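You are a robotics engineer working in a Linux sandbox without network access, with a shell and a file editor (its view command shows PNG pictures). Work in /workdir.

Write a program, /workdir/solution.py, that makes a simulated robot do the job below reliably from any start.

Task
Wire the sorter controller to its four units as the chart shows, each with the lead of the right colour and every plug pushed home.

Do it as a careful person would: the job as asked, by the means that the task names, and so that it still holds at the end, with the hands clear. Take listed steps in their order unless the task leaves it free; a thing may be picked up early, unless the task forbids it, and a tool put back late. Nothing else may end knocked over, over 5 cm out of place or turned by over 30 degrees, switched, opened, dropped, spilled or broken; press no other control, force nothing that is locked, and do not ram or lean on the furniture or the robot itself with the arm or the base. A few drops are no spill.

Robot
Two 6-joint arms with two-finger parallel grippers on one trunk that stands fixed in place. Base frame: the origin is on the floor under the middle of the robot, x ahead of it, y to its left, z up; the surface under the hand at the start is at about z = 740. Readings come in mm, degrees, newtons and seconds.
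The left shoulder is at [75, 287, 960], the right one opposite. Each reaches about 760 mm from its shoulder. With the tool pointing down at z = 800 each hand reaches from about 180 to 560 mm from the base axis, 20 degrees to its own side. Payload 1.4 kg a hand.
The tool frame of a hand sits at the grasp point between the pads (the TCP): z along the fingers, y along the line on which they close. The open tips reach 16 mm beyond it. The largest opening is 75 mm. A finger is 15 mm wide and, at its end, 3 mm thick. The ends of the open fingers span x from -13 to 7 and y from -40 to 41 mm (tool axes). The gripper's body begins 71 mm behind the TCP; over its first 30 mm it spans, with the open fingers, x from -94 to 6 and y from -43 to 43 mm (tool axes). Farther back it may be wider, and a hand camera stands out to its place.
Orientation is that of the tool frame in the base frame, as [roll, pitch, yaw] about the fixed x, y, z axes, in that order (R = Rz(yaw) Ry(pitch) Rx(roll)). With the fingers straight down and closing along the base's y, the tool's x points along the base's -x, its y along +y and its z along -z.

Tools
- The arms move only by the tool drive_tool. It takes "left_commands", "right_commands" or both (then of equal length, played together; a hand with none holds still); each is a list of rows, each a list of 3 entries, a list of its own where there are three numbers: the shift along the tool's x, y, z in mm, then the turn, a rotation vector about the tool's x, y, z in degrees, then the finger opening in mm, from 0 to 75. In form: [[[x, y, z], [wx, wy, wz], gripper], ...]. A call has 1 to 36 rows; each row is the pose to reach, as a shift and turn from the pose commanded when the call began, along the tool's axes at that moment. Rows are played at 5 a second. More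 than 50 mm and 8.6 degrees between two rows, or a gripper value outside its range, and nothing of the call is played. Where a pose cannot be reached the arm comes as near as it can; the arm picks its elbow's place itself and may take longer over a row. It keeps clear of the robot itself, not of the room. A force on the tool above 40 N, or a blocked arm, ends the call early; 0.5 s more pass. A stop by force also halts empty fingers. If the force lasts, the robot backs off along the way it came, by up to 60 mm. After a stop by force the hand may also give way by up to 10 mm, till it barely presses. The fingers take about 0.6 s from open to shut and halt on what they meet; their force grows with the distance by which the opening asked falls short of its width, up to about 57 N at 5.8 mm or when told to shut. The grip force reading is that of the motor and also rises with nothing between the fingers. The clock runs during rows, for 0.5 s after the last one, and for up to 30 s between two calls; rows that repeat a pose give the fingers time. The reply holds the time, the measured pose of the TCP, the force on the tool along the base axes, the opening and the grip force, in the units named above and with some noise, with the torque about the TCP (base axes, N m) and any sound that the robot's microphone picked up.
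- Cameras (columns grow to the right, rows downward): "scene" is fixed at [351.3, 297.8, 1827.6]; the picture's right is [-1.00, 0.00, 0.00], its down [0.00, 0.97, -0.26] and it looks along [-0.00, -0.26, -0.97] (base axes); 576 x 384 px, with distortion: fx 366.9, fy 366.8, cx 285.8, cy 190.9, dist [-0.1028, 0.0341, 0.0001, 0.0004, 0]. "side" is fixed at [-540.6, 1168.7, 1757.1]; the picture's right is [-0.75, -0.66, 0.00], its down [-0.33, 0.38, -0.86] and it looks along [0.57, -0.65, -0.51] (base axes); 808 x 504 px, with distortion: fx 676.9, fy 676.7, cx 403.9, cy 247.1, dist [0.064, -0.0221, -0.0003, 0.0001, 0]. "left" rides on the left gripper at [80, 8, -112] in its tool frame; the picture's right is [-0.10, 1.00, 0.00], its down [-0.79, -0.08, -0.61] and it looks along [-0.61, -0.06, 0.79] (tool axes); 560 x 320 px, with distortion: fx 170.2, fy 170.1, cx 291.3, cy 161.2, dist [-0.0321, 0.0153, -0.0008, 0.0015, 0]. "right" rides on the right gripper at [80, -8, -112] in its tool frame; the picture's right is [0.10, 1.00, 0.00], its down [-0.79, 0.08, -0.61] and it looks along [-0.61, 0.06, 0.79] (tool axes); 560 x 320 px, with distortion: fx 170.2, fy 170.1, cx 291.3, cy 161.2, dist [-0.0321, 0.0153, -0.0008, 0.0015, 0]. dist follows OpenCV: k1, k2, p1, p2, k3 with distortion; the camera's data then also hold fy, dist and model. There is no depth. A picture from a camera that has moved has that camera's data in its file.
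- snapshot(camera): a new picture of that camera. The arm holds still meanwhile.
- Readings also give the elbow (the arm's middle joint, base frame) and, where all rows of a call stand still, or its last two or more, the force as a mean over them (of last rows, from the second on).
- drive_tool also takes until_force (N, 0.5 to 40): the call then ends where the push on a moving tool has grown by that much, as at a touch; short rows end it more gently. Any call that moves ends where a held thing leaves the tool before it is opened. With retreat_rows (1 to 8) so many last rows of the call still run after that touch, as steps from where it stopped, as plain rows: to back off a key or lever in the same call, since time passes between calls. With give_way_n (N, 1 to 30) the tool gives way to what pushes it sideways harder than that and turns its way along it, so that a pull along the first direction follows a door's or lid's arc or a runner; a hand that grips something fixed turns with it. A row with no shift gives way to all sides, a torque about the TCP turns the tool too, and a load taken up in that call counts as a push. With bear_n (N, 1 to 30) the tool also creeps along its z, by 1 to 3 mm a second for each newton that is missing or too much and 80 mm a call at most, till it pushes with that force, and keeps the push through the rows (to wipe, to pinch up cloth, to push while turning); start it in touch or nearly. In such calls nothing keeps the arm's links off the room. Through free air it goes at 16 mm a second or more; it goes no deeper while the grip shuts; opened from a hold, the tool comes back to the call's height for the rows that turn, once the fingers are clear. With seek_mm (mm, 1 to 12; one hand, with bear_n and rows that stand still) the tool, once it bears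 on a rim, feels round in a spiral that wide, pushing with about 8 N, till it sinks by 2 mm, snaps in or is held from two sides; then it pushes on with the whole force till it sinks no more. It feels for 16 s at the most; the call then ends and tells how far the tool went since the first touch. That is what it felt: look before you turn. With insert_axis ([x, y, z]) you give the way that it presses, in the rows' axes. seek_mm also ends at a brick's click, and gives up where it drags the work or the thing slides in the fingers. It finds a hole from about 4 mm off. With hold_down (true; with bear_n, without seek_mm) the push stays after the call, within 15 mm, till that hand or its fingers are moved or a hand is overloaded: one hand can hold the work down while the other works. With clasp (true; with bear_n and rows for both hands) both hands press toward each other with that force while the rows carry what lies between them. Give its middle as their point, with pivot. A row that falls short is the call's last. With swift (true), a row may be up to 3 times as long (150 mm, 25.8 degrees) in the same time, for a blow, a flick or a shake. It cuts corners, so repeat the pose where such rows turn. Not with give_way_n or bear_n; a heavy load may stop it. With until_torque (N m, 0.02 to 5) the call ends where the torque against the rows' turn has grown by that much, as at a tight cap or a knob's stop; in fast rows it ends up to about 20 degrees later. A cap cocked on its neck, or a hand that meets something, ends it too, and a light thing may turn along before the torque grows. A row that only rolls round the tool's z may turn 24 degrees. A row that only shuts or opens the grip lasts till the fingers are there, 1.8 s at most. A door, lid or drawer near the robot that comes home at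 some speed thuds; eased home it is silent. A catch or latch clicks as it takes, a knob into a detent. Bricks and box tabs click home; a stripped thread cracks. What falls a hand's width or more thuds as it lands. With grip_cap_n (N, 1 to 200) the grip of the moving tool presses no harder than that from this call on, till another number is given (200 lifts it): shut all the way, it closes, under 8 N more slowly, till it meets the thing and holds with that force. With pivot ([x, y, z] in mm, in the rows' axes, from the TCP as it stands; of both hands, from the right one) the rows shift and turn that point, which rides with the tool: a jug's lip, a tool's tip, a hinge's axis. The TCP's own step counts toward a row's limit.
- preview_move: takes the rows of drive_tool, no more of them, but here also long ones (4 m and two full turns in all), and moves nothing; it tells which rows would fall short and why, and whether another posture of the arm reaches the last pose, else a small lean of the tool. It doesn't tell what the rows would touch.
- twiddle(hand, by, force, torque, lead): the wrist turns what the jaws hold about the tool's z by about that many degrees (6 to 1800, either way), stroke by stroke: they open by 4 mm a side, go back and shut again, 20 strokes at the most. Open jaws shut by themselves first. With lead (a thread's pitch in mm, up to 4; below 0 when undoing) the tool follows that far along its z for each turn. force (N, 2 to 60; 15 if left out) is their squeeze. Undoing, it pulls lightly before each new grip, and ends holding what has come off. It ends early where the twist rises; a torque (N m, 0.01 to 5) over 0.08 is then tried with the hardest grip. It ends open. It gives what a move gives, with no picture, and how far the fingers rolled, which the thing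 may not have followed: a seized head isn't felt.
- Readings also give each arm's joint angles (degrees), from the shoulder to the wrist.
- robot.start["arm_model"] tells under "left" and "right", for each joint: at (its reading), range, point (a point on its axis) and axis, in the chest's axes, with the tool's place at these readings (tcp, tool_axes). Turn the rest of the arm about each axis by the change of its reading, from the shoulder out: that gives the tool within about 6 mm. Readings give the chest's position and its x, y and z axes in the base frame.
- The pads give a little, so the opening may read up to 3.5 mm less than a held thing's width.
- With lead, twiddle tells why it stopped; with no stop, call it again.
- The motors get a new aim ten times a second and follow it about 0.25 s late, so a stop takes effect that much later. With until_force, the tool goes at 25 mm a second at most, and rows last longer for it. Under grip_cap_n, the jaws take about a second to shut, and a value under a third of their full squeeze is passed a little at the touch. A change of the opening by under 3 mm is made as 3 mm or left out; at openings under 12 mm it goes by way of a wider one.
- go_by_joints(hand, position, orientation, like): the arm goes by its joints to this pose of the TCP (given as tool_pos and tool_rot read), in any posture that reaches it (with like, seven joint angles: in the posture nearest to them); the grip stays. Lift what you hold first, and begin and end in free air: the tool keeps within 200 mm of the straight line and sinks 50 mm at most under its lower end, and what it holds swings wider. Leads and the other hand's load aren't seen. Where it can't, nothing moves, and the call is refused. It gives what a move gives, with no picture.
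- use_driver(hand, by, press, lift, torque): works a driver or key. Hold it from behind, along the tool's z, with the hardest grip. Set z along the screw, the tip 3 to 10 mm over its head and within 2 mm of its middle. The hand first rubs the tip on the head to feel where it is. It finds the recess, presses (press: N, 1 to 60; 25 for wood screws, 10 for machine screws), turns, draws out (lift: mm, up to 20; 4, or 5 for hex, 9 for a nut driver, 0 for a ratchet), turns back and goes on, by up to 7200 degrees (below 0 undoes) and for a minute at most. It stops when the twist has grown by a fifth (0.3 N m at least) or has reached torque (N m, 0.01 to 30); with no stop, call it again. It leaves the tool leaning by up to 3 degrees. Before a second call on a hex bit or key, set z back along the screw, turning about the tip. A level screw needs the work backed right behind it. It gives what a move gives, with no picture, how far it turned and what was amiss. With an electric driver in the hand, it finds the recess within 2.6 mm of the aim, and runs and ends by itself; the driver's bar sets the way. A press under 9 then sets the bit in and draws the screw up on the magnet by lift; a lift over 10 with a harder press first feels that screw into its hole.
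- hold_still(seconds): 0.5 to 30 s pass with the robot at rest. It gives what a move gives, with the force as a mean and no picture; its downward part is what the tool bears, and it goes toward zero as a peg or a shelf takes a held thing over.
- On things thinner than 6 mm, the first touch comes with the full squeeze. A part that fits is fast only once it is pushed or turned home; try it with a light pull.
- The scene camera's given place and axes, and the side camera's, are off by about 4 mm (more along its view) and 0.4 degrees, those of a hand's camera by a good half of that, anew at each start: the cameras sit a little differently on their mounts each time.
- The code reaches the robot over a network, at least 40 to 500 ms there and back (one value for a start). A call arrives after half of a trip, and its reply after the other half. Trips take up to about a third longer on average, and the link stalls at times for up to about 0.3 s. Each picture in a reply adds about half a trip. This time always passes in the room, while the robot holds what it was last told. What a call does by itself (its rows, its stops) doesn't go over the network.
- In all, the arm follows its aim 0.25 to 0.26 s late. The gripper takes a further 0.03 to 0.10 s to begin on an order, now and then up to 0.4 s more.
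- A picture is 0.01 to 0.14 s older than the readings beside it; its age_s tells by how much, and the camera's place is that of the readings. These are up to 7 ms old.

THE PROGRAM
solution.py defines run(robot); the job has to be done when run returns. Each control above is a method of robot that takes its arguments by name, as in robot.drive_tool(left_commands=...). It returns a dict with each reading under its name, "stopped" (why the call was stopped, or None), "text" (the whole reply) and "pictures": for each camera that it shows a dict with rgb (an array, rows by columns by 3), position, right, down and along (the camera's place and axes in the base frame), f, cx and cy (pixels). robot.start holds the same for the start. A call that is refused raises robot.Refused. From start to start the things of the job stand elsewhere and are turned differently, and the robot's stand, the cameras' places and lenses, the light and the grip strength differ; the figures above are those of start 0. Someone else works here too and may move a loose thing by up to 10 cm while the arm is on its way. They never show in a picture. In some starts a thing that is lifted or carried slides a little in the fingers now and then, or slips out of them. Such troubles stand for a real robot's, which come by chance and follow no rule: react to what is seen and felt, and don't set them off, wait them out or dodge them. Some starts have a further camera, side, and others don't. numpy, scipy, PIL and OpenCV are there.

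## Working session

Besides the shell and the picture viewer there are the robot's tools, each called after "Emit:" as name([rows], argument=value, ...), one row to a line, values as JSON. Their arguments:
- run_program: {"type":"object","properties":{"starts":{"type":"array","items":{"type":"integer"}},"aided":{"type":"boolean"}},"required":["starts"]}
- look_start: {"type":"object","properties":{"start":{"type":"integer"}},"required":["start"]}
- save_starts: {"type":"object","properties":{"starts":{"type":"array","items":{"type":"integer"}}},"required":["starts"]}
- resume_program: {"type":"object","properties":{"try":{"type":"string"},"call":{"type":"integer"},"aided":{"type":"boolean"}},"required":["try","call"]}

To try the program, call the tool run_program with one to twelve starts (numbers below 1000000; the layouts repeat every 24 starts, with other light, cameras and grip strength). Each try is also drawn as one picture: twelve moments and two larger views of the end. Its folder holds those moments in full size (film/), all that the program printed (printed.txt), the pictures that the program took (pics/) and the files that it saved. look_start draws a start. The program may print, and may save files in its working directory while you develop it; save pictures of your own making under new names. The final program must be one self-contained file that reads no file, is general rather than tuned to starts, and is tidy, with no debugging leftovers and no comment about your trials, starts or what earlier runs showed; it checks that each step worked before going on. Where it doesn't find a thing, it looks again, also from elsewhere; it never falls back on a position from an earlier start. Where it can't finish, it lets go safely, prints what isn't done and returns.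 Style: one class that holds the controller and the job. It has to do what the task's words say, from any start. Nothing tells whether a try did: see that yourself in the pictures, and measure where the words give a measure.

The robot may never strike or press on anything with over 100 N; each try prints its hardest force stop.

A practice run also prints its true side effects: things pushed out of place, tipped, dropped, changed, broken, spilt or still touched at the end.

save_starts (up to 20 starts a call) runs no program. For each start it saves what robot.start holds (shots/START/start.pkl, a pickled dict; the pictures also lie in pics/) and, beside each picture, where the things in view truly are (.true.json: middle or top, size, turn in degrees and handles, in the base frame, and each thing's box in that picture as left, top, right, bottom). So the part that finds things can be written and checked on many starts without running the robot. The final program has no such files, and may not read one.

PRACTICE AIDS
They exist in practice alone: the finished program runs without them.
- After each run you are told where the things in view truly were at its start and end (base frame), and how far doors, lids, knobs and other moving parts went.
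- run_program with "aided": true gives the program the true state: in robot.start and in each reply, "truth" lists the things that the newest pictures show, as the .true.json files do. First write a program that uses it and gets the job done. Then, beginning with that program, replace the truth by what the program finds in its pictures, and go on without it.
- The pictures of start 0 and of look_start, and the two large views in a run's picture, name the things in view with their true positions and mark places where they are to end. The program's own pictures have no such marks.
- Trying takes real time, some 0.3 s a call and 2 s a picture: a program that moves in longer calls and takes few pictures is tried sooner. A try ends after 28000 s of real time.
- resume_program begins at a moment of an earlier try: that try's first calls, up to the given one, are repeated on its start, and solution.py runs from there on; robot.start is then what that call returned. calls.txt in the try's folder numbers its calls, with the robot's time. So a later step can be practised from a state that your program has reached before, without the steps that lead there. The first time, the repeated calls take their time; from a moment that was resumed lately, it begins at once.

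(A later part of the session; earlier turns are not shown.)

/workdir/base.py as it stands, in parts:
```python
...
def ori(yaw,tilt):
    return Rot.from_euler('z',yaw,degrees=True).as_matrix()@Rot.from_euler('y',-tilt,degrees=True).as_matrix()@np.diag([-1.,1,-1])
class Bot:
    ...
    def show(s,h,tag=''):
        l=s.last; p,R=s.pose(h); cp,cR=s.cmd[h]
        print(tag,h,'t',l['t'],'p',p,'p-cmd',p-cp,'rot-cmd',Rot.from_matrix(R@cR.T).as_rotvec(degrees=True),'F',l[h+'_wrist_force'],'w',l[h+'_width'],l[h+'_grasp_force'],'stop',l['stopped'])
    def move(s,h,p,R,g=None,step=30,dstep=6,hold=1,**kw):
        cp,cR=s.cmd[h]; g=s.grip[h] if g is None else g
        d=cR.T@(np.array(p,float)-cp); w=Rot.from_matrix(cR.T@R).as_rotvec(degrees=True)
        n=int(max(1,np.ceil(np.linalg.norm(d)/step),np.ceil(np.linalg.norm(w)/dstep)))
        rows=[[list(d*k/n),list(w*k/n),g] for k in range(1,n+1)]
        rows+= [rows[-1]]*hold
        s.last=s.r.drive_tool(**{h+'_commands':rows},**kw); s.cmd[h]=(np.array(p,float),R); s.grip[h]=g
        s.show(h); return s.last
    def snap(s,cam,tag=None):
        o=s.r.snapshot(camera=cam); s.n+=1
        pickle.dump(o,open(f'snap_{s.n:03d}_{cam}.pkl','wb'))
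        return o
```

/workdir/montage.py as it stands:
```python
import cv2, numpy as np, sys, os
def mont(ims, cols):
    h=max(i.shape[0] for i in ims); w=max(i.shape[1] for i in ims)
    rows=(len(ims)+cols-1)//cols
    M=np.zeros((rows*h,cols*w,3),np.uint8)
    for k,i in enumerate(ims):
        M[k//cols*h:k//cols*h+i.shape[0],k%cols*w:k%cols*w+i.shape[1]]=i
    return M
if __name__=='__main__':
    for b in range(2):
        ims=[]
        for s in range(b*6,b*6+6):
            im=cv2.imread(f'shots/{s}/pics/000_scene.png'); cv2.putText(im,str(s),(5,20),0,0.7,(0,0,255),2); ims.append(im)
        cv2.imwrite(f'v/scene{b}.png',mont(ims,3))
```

View /workdir/v/a.png

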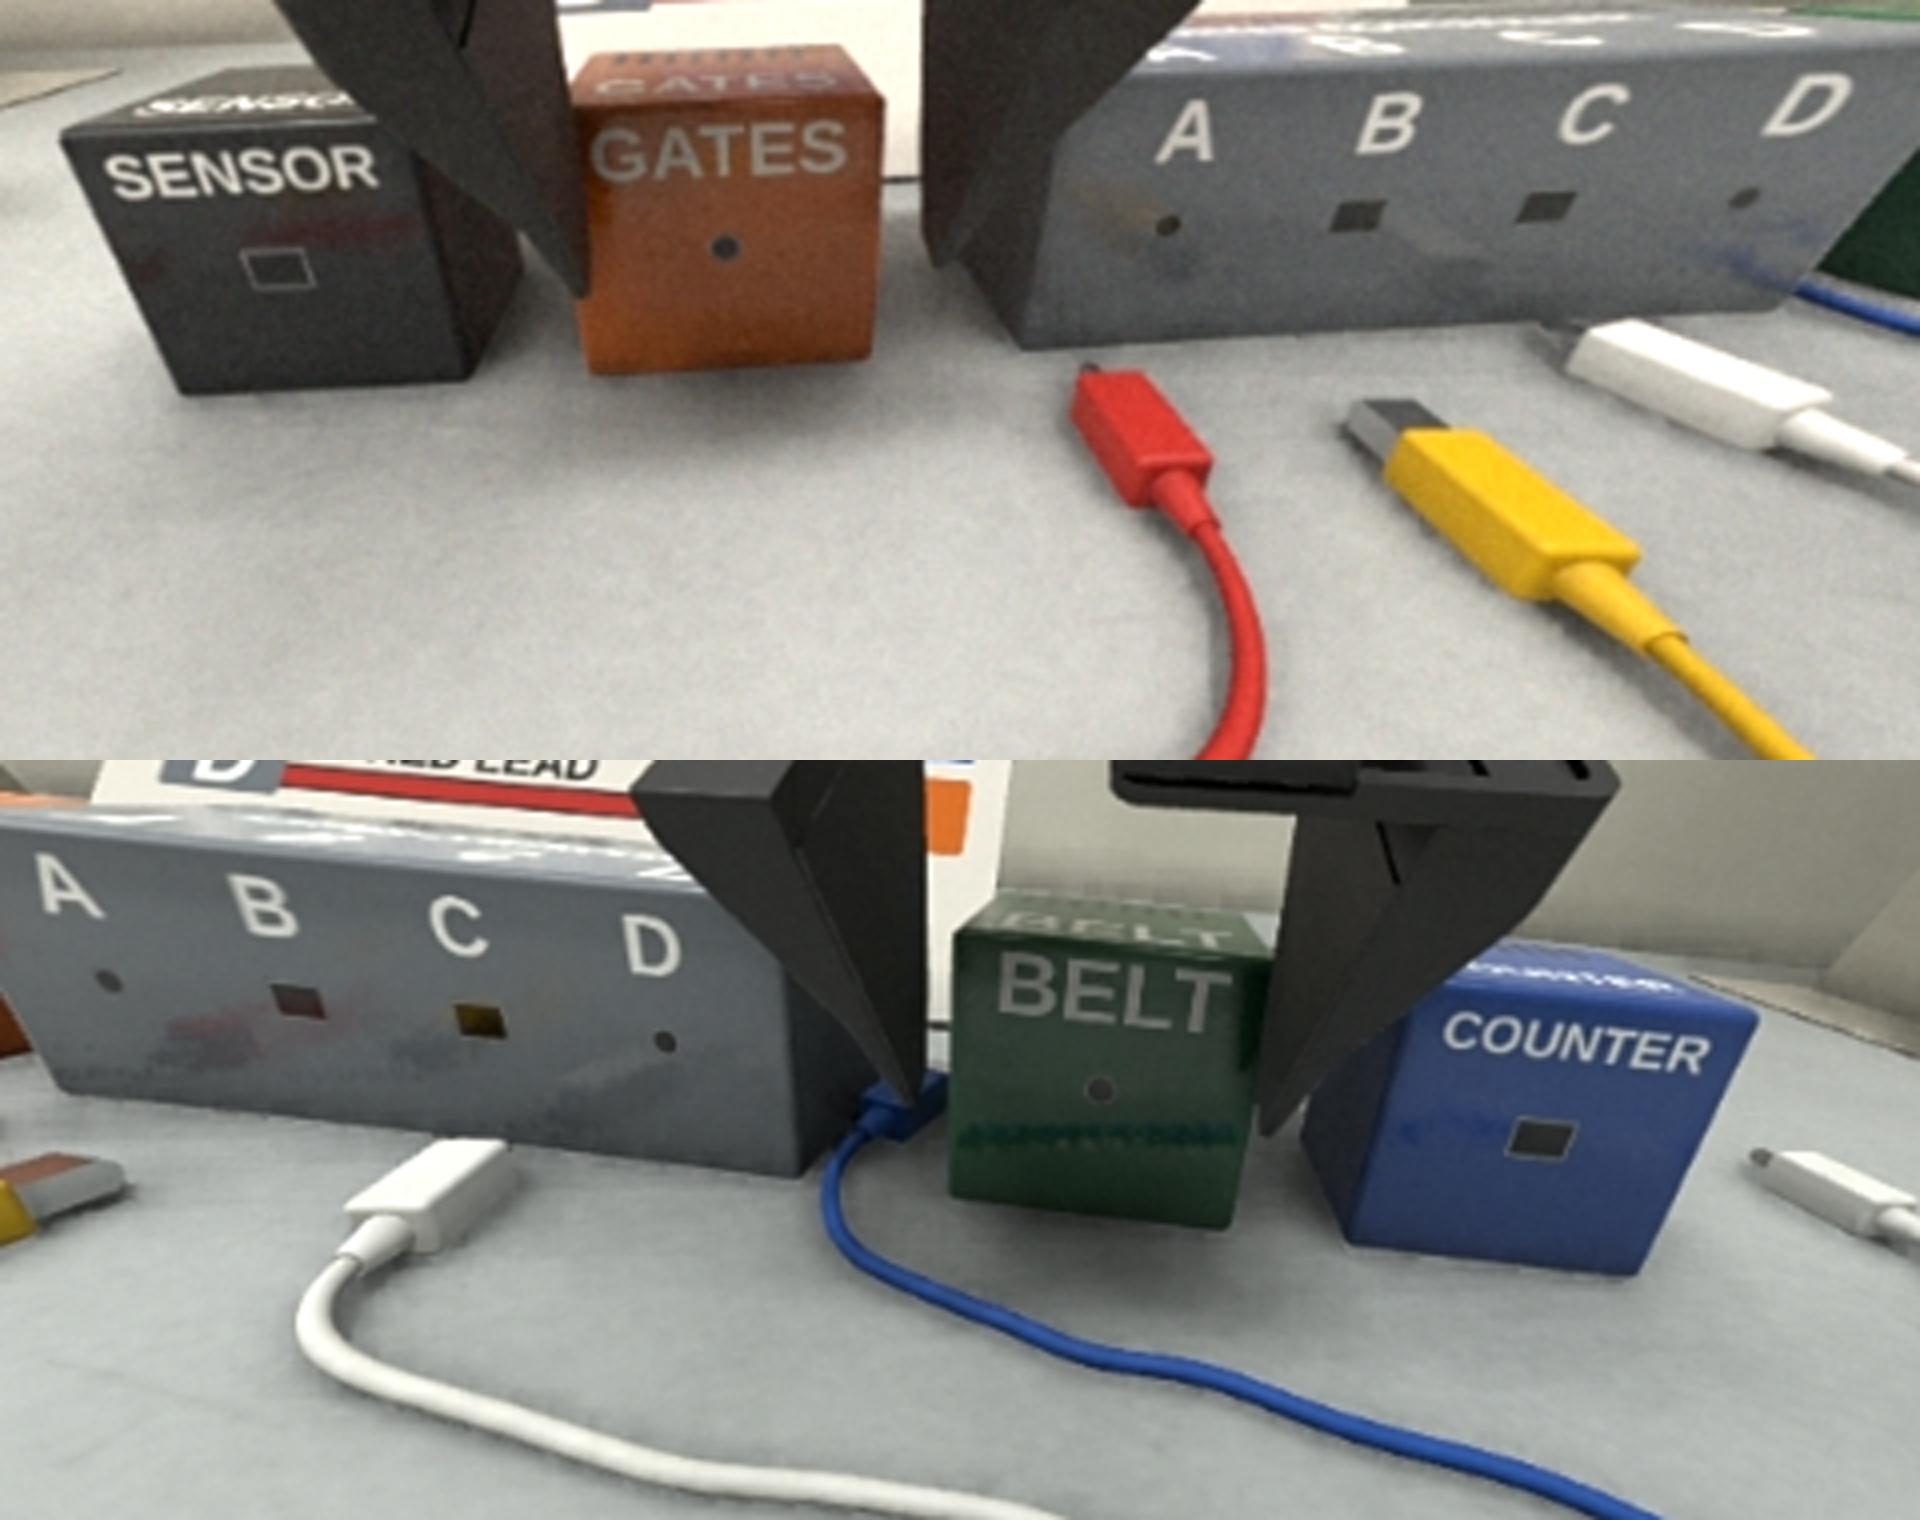

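View /workdir/runs/004_start0/film.png

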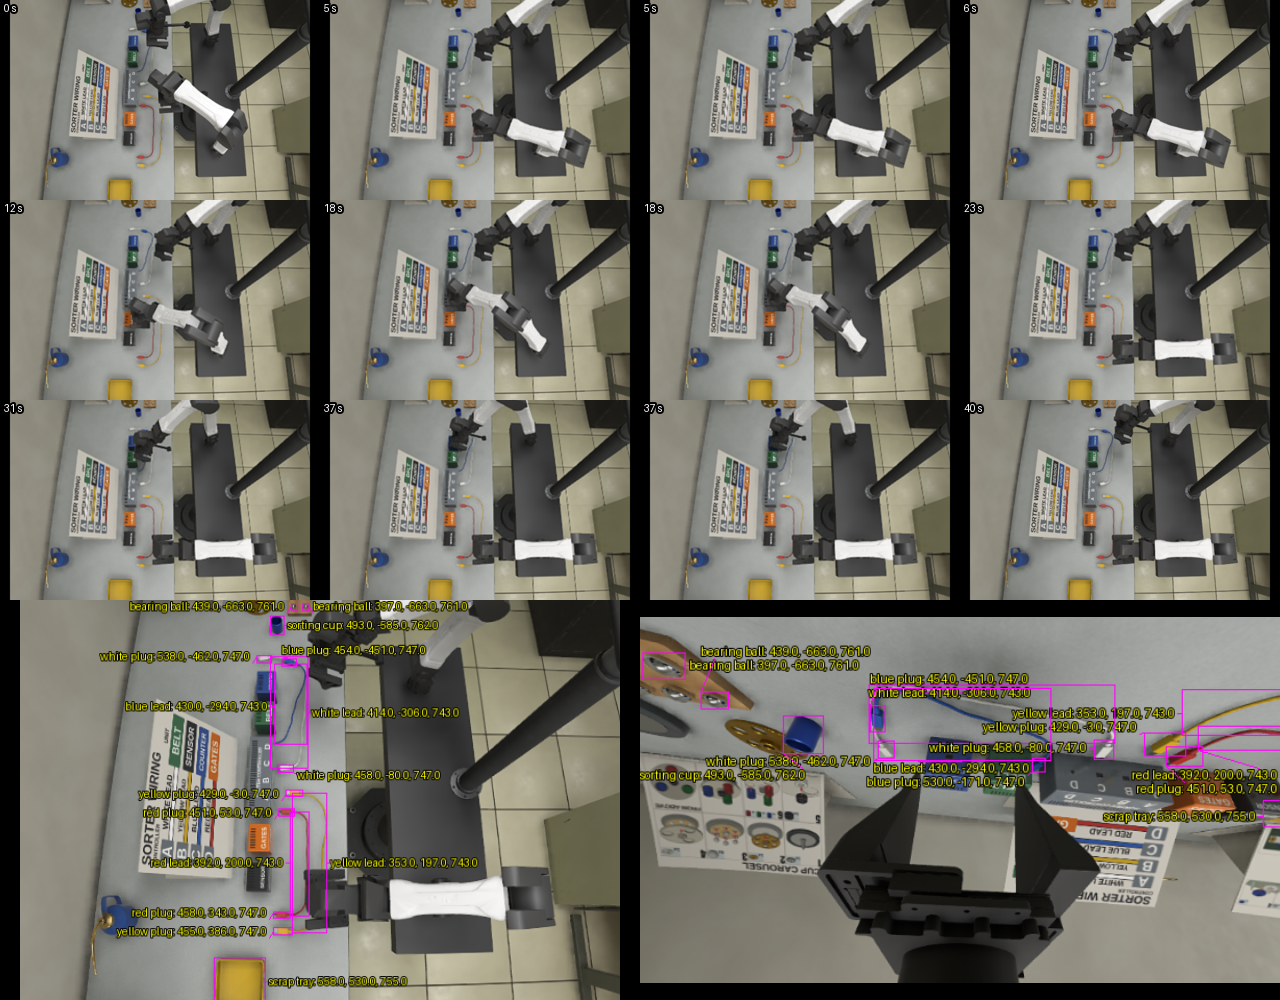

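```bash
cd /workdir; cat base.py > solution.py; cat >> solution.py <<'E'
def run(robot):
    b=Bot(robot)
    b.move('right',[400,-150,900],ori(0,35),g=16)
    b.move('left',[330,120,980],ori(-40,30))
    b.move('left',[330,10,990],ori(-70,30)); b.snap('left'); b.snap('side'); b.snap('right')
    b.move('left',[310,-10,950],ori(-70,45)); b.snap('left')
    b.move('right',[400,-150,900],ori(0,35),g=75,hold=4); b.snap('left'); b.snap('right')
    b.move('right',[400,-150,900],ori(0,35),g=0,hold=4); b.snap('left'); b.snap('right')
    b.move('left',[330,200,980],ori(0,30))
    # friction behaviour
    p=np.array([400,-230,800.]);R=ori(0,35)
    b.move('right',p,R,g=16)
    for d in [(10,0,0)]*3+[(-10,0,0)]*3+[(0,0,2)]*8+[(0,0,-2)]*8+[(0,1,0)]*6+[(0,-1,0)]*6:
        p=p+d; o=b.move('right',p,R); print('   ',o['right_joint angles'])
    o=robot.hold_still(seconds=3); b.last=o; b.show('right')
E
```

```text
(no output)
```

Emit:
run_program(starts=[8])

```text
start 8: the program ran to its end; ended at 59 s after 51 calls; force stops 0; side effects: none; picture: runs/005_start8/film.png
truly, at the start (base frame, mm): yellow lead middle [281.0, 267.0, 743.0]; yellow plug middle [377.0, 459.0, 747.0], turned -92.0 degrees; yellow plug middle [363.0, 69.0, 747.0], turned -92.0 degrees; red lead middle [443.0, 324.0, 743.0]; red plug middle [546.0, 444.0, 747.0], turned -107.0 degrees; red plug middle [459.0, 167.0, 747.0], turned -107.0 degrees; white lead middle [366.0, -167.0, 743.0]; white plug middle [456.0, 27.0, 747.0], turned -91.0 degrees; white plug middle [450.0, -363.0, 747.0], turned -91.0 degrees; blue lead middle [346.0, -54.0, 748.0]; blue plug middle [435.0, 77.0, 747.0], turned -102.0 degrees; blue plug middle [376.0, -207.0, 747.0], turned -102.0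 degrees
truly, at the end (base frame, mm): yellow lead middle [281.0, 267.0, 743.0]; yellow plug middle [377.0, 459.0, 747.0], turned -92.0 degrees; yellow plug middle [363.0, 69.0, 747.0], turned -92.0 degrees; red lead middle [443.0, 324.0, 743.0]; red plug middle [546.0, 444.0, 747.0], turned -107.0 degrees; red plug middle [459.0, 167.0, 747.0], turned -107.0 degrees; white lead middle [366.0, -167.0, 743.0]; white plug middle [456.0, 27.0, 747.0], turned -91.0 degrees; white plug middle [450.0, -363.0, 747.0], turned -91.0 degrees; blue lead middle [346.0, -54.0, 748.0]; blue plug middle [435.0, 77.0, 747.0], turned -102.0 degrees; blue plug middle [376.0, -207.0, 747.0], turned -102.0 degrees; sorting cup middle [493.0, -485.0, 762.0], turned -90.0 degrees; bearing ball middle [397.0, -563.0, 761.0], turned -90.0 degrees; bearing ball middle [439.0, -563.0, 761.0], turned -90.0 degrees; bearing ball middle [397.0, -605.0, 761.0], turned -90.0 degrees
 [1.7 0.8 3.3] rot-cmd [ 0.2 -0.2  0.3] F [0.6, -0.1, 0.7] w 15.9 0.1 stop None
    [13.9, 13.5, 0.0, 138.8, -6.9, 97.6, 11.4]
 right t 42.4 p [ 400.9 -229.4  802. ] p-cmd [0.9 0.6 2. ] rot-cmd [ 0.2 -0.1  0.3] F [0.6, 0.2, 0.8] w 15.9 0.1 stop None
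    [13.9, 14.1, 0.0, 139.2, -7.6, 97.6, 11.4]
 right t 43.5 p [ 400.6 -228.9  801.6] p-cmd [0.6 0.1 1.6] rot-cmd [ 0.2 -0.1  0.3] F [-0.3, -1.1, 0.6] w 15.9 0.2 stop None
    [14.0, 14.1, 0.0, 139.2, -7.6, 97.7, 11.5]
 right t 44.5 p [ 400.6 -228.5  801.3] p-cmd [ 0.6 -0.5  1.3] rot-cmd [ 0.2 -0.1  0.3] F [-1.0, -0.5, 0.9] w 15.9 0.0 stop None
    [14.1, 14.1, 0.0, 139.2, -7.6, 97.7, 11.5]
 right t 45.5 p [ 400.5 -227.1  801.7] p-cmd [ 0.5 -0.1  1.7] rot-cmd [ 0.2 -0.1  0.3] F [-1.4, -0.5, 0.1] w 15.9 0.0 stop None
    [14.4, 14.1, 0.0, 139.2, -7.6, 97.9, 11.7]
 right t 46.6 p [ 400.2 -226.4  801.4] p-cmd [ 0.2 -0.4  1.4] rot-cmd [ 0.2 -0.1  0.3] F [-1.6, -0.5, 1.1] w 15.9 0.1 stop None
    [14.5, 14.1, 0.0, 139.2, -7.6, 98.0, 11.8]
 right t 47.6 p [ 400.1 -225.7  801.7] p-cmd [ 0.1 -0.7  1.7] rot-cmd [ 0.2 -0.1  0.3] F [-0.5, -0.1, 1.2] w 15.9 0.1 stop None
    [14.6, 14.1, 0.0, 139.2, -7.6, 98.0, 11.9]
 right t 48.7 p [ 399.8 -224.2  801.7] p-cmd [-0.2 -0.2  1.7] rot-cmd [ 0.2 -0.2  0.4] F [-0.9, -1.0, 0.4] w 15.9 0.1 stop None
    [14.9, 14.1, 0.0, 139.2, -7.6, 98.2, 12.1]
 right t 49.7 p [ 399.8 -224.2  801.7] p-cmd [-0.2  0.8  1.7] rot-cmd [ 0.2 -0.2  0.4] F [-1.0, 0.3, 0.1] w 15.9 0.2 stop None
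    [14.9, 14.1, 0.0, 139.2, -7.6, 98.2, 12.1]
 right t 50.8 p [ 399.9 -224.7  801.7] p-cmd [-0.1  1.3  1.7] rot-cmd [ 0.2 -0.2  0.3] F [-0.4, -0.2, 0.8] w 15.9 0.1 stop None
    [14.9, 14.2, 0.0, 139.2, -7.6, 98.2, 12.1]
 right t 51.8 p [ 400.1 -225.1  801.5] p-cmd [0.1 1.9 1.5] rot-cmd [ 0.2 -0.2  0.3] F [0.3, -0.4, 1.1] w 15.9 0.0 stop None
    [14.8, 14.2, 0.0, 139.2, -7.6, 98.2, 12.1]
 right t 52.8 p [ 400.2 -225.8  801.5] p-cmd [0.2 2.2 1.5] rot-cmd [ 0.2 -0.2  0.2] F [-0.3, 0.0, 0.6] w 15.9 0.0 stop None
    [14.7, 14.2, 0.0, 139.2, -7.7, 98.2, 12.1]
 right t 53.9 p [ 400.2 -226.1  801.5] p-cmd [0.2 2.9 1.5] rot-cmd [ 0.2 -0.1  0.2] F [0.3, 0.4, 1.0] w 15.9 0.1 stop None
    [14.6, 14.2, 0.0, 139.2, -7.7, 98.2, 12.0]
 right t 55.0 p [ 400.6 -227.7  801.4] p-cmd [0.6 2.3 1.4] rot-cmd [ 0.1 -0.1  0.1] F [-0.5, 0.4, 0.6] w 15.9 0.1 stop None
    [14.4, 14.2, 0.0, 139.2, -7.7, 98.1, 11.9]
 right t 58.7 p [ 400.4 -227.9  801.3] p-cmd [0.4 2.1 1.3] rot-cmd [ 0.1 -0.1  0.1] F [0.2, -0.1, 0.4] w 15.9 0.0 stop None
```

```bash
cd /workdir; cut -c1-150 runs/005_start8/printed.txt | head -70 | sed 's/stop None//'; cat >> montage.py <<'E'
import glob,pickle
def L(run,n,flip=True):
    f=glob.glob(f'runs/{run:03d}_*/snap_{n:03d}*.pkl')[0]
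    c,p=list(pickle.load(open(f,'rb'))['pictures'].items())[0]
    im=p['rgb'][...,::-1]
    return (im[::-1,::-1] if c in('left','right') and flip else im).copy()
def Z(im,k,g=1.0): return cv2.resize(np.clip(255*(im/255.)**g,0,255).astype(np.uint8),None,fx=k,fy=k,interpolation=cv2.INTER_CUBIC)
E
python3 -c "
from montage import *
cv2.imwrite('v/a.png',mont([Z(L(5,n),1.6,.6) for n in (1,4,5,7,3,8)],2))
"
```

```text
 right t 2.0 p [ 399.7 -145.8  898. ] p-cmd [-0.3  4.2 -2. ] rot-cmd [0.2 0.7 0.4] F [2.0, 0.3, 1.0] w 15.7 0.1 
 left t 4.7 p [331.4 121.4 979.8] p-cmd [ 1.4  1.4 -0.2] rot-cmd [0.3 0.5 0.6] F [1.9, -0.3, 0.3] w 75.1 0.0 
 left t 6.6 p [330.9  11.4 991.9] p-cmd [0.9 1.4 1.9] rot-cmd [-0.3 -0.3  0.4] F [-1.8, 1.3, -1.3] w 75.1 0.0 
 left t 8.6 p [313.7  -9.8 948.5] p-cmd [ 3.7  0.2 -1.5] rot-cmd [ 0.8 -0.2  0.4] F [2.2, -0.4, 0.2] w 75.1 0.0 
 right t 10.9 p [ 399.5 -146.9  898. ] p-cmd [-0.5  3.1 -2. ] rot-cmd [0.1 0.5 0.2] F [0.7, 0.1, -0.6] w 74.8 0.1 
 right t 13.4 p [ 399.7 -147.4  898.1] p-cmd [-0.3  2.6 -1.9] rot-cmd [-0.   0.5  0.1] F [0.8, 0.9, -0.2] w 0.0 37.8 
 left t 17.1 p [329.2 199.3 977.7] p-cmd [-0.8 -0.7 -2.3] rot-cmd [-0.3  0.3 -0.4] F [-0.9, 0.5, -1.0] w 75.1 0.1 
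 right t 19.0 p [ 400.7 -229.4  803.2] p-cmd [0.7 0.6 3.2] rot-cmd [-0.  -0.3 -0.1] F [-1.6, 0.8, 0.7] w 15.9 0.1 
 right t 20.3 p [ 408.3 -229.8  800.6] p-cmd [-1.7  0.2  0.6] rot-cmd [-0.1 -0.1 -0.1] F [-0.9, 0.3, 0.4] w 15.9 0.0 
    [13.7, 15.6, 0.0, 137.4, -7.3, 97.9, 11.3]
 right t 21.3 p [ 419.8 -229.   801.2] p-cmd [-0.2  1.   1.2] rot-cmd [-0.  -0.5 -0.1] F [-2.7, -0.6, 0.6] w 15.9 0.1 
    [13.4, 17.3, 0.0, 135.1, -7.1, 97.7, 11.0]
 right t 22.4 p [ 430.9 -229.5  802.4] p-cmd [0.9 0.5 2.4] rot-cmd [ 0.1 -0.6 -0. ] F [-1.4, 0.3, 0.7] w 15.9 0.2 
    [12.8, 18.7, 0.0, 132.5, -6.2, 97.4, 10.5]
 right t 23.4 p [ 420.3 -231.1  796.4] p-cmd [ 0.3 -1.1 -3.6] rot-cmd [-0.2  0.6  0.1] F [1.5, 0.9, -1.2] w 15.9 0.1 
    [13.0, 18.5, 0.0, 134.3, -6.5, 97.4, 10.5]
 right t 24.5 p [ 409.4 -231.5  796.6] p-cmd [-0.6 -1.5 -3.4] rot-cmd [-0.2  0.7  0.2] F [0.7, 0.0, -1.0] w 15.9 0.0 
    [13.2, 16.7, 0.0, 136.7, -7.0, 97.4, 10.7]
 right t 25.5 p [ 399.  -230.7  796.6] p-cmd [-1.  -0.7 -3.4] rot-cmd [-0.1  0.9  0.3] F [1.2, -0.1, -0.6] w 15.9 0.0 
    [13.7, 15.1, 0.0, 139.1, -7.5, 97.5, 11.1]
 right t 26.6 p [ 399.9 -230.5  798.9] p-cmd [-0.1 -0.5 -3.1] rot-cmd [0.1 0.4 0.4] F [1.3, 0.6, -0.4] w 15.9 0.0 
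    [13.8, 14.6, 0.0, 139.1, -7.5, 97.5, 11.2]
 right t 27.6 p [ 400.1 -230.2  800.8] p-cmd [ 0.1 -0.2 -3.2] rot-cmd [0.2 0.2 0.4] F [1.4, 0.4, -1.1] w 15.9 0.0 
    [13.8, 14.2, 0.0, 139.1, -7.4, 97.5, 11.2]
 right t 28.7 p [ 399.6 -230.4  802.2] p-cmd [-0.4 -0.4 -3.8] rot-cmd [0.1 0.3 0.4] F [1.3, 1.2, -0.3] w 15.9 0.1 
    [13.8, 13.9, 0.0, 139.1, -7.0, 97.5, 11.2]
 right t 29.8 p [ 398.2 -230.6  803.7] p-cmd [-1.8 -0.6 -4.3] rot-cmd [0.1 0.5 0.3] F [0.6, 0.0, -1.7] w 15.9 0.1 
    [13.8, 13.4, 0.0, 139.1, -6.3, 97.6, 11.3]
 right t 30.8 p [ 397.3 -230.4  804.3] p-cmd [-2.7 -0.4 -5.7] rot-cmd [0.1 0.6 0.4] F [0.3, -1.0, -0.9] w 15.9 0.2 
    [13.9, 13.2, 0.0, 139.1, -5.9, 97.6, 11.3]
 right t 31.8 p [ 396.8 -230.4  806.9] p-cmd [-3.2 -0.4 -5.1] rot-cmd [0.1 0.6 0.4] F [-0.1, -0.7, -1.4] w 15.9 0.0 
    [13.9, 12.6, 0.0, 139.1, -5.3, 97.6, 11.3]
 right t 32.9 p [ 397.2 -230.6  808.4] p-cmd [-2.8 -0.6 -5.6] rot-cmd [-0.   0.6  0.2] F [-0.2, -0.6, -0.8] w 15.9 0.1 
    [13.9, 12.4, 0.0, 138.9, -4.9, 97.6, 11.3]
 right t 33.9 p [ 397.4 -230.2  810.5] p-cmd [-2.6 -0.2 -5.5] rot-cmd [0.1 0.6 0.3] F [0.6, 0.2, -0.6] w 15.9 0.0 
    [13.9, 12.0, 0.0, 138.7, -4.3, 97.6, 11.3]
 right t 35.0 p [ 397.5 -230.4  810.5] p-cmd [-2.5 -0.4 -3.5] rot-cmd [0.1 0.6 0.3] F [0.9, 0.2, -0.9] w 15.9 0.0 
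    [13.9, 12.0, 0.0, 138.7, -4.3, 97.6, 11.3]
 right t 36.0 p [ 397.9 -230.   810.7] p-cmd [-2.1  0.  -1.3] rot-cmd [0.1 0.5 0.3] F [-1.8, -2.2, 0.2] w 15.9 0.1 
    [13.9, 12.0, 0.0, 138.7, -4.4, 97.6, 11.4]
 right t 37.1 p [ 399.3 -229.8  811.3] p-cmd [-0.7  0.2  1.3] rot-cmd [0.2 0.1 0.2] F [-0.9, -0.5, 0.6] w 15.9 0.1 
    [13.9, 12.0, 0.0, 138.7, -4.8, 97.6, 11.4]
 right t 38.1 p [ 399.9 -229.9  810.2] p-cmd [-0.1  0.1  2.2] rot-cmd [0.2 0.1 0.2] F [-0.7, -0.1, 1.4] w 15.9 0.0 
    [13.9, 12.3, 0.0, 138.7, -5.2, 97.6, 11.4]
 right t 39.2 p [ 400.9 -229.5  809. ] p-cmd [0.9 0.5 3. ] rot-cmd [ 0.2 -0.1  0.3] F [-0.6, 0.0, 0.6] w 15.9 0.1 
    [13.9, 12.7, 0.0, 138.7, -5.7, 97.6, 11.4]
 right t 40.3 p [ 402.  -229.3  806.7] p-cmd [2.  0.7 2.7] rot-cmd [ 0.2 -0.2  0.3] F [-0.3, 0.5, 0.5] w 15.9 0.0 
    [13.9, 13.2, 0.0, 138.7, -6.4, 97.6, 11.4]
 right t 41.3 p [ 401.7 -229.2  805.3] p-cmd [1.7 0.8 3.3] rot-cmd [ 0.2 -0.2  0.3] F [0.6, -0.1, 0.7] w 15.9 0.1 
    [13.9, 13.5, 0.0, 138.8, -6.9, 97.6, 11.4]
 right t 42.4 p [ 400.9 -229.4  802. ] p-cmd [0.9 0.6 2. ] rot-cmd [ 0.2 -0.1  0.3] F [0.6, 0.2, 0.8] w 15.9 0.1 
    [13.9, 14.1, 0.0, 139.2, -7.6, 97.6, 11.4]
 right t 43.5 p [ 400.6 -228.9  801.6] p-cmd [0.6 0.1 1.6] rot-cmd [ 0.2 -0.1  0.3] F [-0.3, -1.1, 0.6] w 15.9 0.2 
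    [14.0, 14.1, 0.0, 139.2, -7.6, 97.7, 11.5]
 right t 44.5 p [ 400.6 -228.5  801.3] p-cmd [ 0.6 -0.5  1.3] rot-cmd [ 0.2 -0.1  0.3] F [-1.0, -0.5, 0.9] w 15.9 0.0 
    [14.1, 14.1, 0.0, 139.2, -7.6, 97.7, 11.5]
 right t 45.5 p [ 400.5 -227.1  801.7] p-cmd [ 0.5 -0.1  1.7] rot-cmd [ 0.2 -0.1  0.3] F [-1.4, -0.5, 0.1] w 15.9 0.0 
    [14.4, 14.1, 0.0, 139.2, -7.6, 97.9, 11.7]
 right t 46.6 p [ 400.2 -226.4  801.4] p-cmd [ 0.2 -0.4  1.4] rot-cmd [ 0.2 -0.1  0.3] F [-1.6, -0.5, 1.1] w 15.9 0.1 
    [14.5, 14.1, 0.0, 139.2, -7.6, 98.0, 11.8]
 right t 47.6 p [ 400.1 -225.7  801.7] p-cmd [ 0.1 -0.7  1.7] rot-cmd [ 0.2 -0.1  0.3] F [-0.5, -0.1, 1.2] w 15.9 0.1 
    [14.6, 14.1, 0.0, 139.2, -7.6, 98.0, 11.9]
 right t 48.7 p [ 399.8 -224.2  801.7] p-cmd [-0.2 -0.2  1.7] rot-cmd [ 0.2 -0.2  0.4] F [-0.9, -1.0, 0.4] w 15.9 0.1 
    [14.9, 14.1, 0.0, 139.2, -7.6, 98.2, 12.1]
 right t 49.7 p [ 399.8 -224.2  801.7] p-cmd [-0.2  0.8  1.7] rot-cmd [ 0.2 -0.2  0.4] F [-1.0, 0.3, 0.1] w 15.9 0.2 
    [14.9, 14.1, 0.0, 139.2, -7.6, 98.2, 12.1]
 right t 50.8 p [ 399.9 -224.7  801.7] p-cmd [-0.1  1.3  1.7] rot-cmd [ 0.2 -0.2  0.3] F [-0.4, -0.2, 0.8] w 15.9 0.1 
    [14.9, 14.2, 0.0, 139.2, -7.6, 98.2, 12.1]
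 right t 51.8 p [ 400.1 -225.1  801.5] p-cmd [0.1 1.9 1.5] rot-cmd [ 0.2 -0.2  0.3] F [0.3, -0.4, 1.1] w 15.9 0.0 
    [14.8, 14.2, 0.0, 139.2, -7.6, 98.2, 12.1]
```

View /workdir/v/a.png

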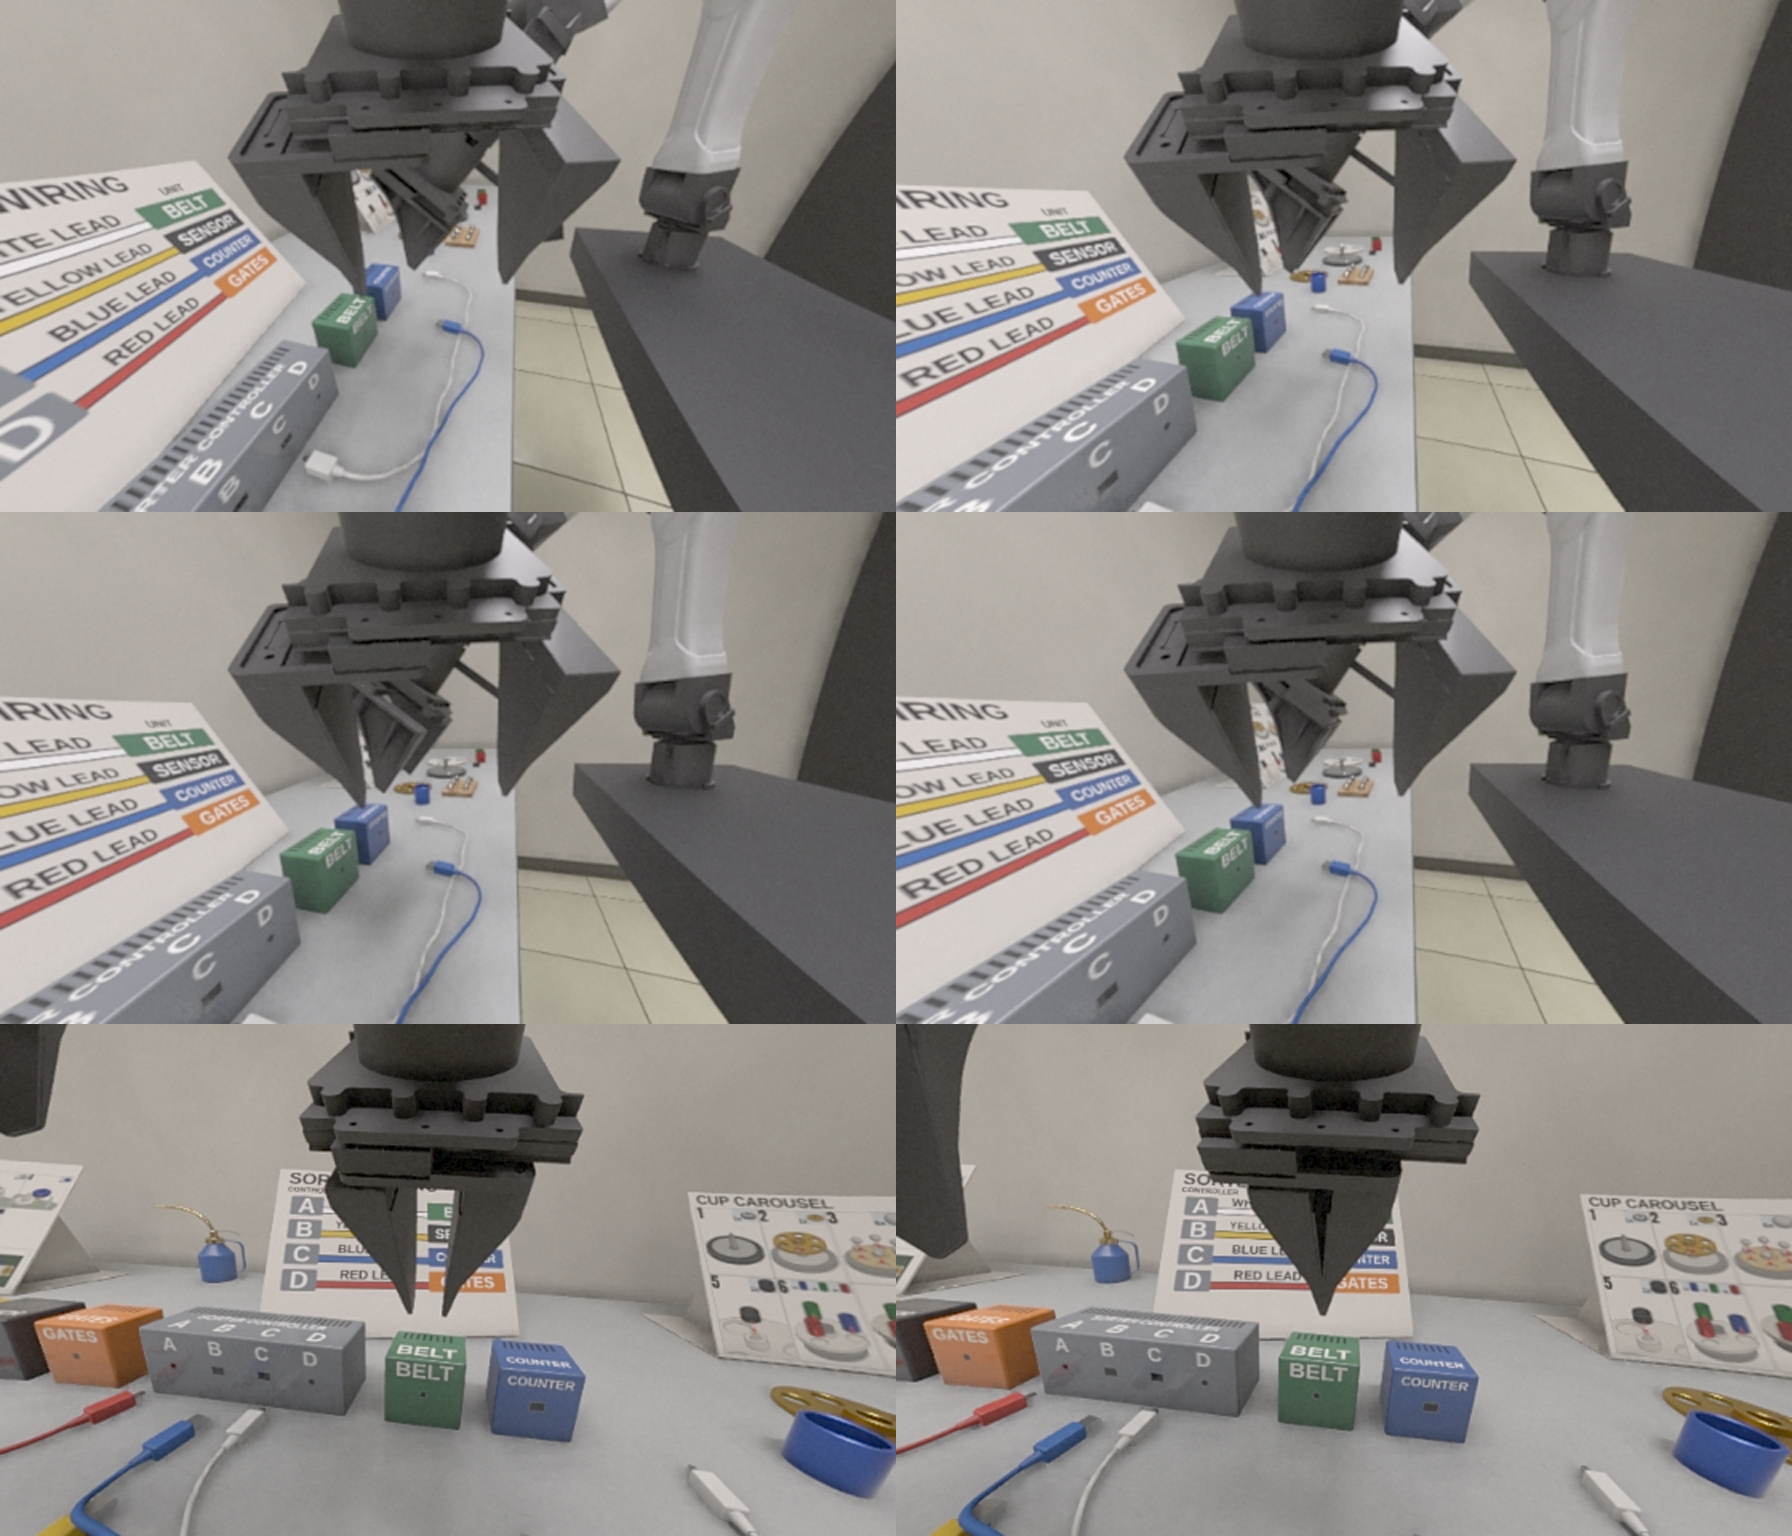

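```bash
cd /workdir; python3 -c "
from montage import *
a=Z(L(5,7)[70:200,190:330],7,.5); 
s=L(5,2); print(s.shape)
cv2.imwrite('v/a.png',mont([a,Z(L(5,8)[60:200,200:340],6.5,.5),Z(s[130:270,290:430],6.5,.6),Z(L(5,3)[60:200,200:340],6.5,.5)],2))
"
```

```text
(504, 808, 3)
```

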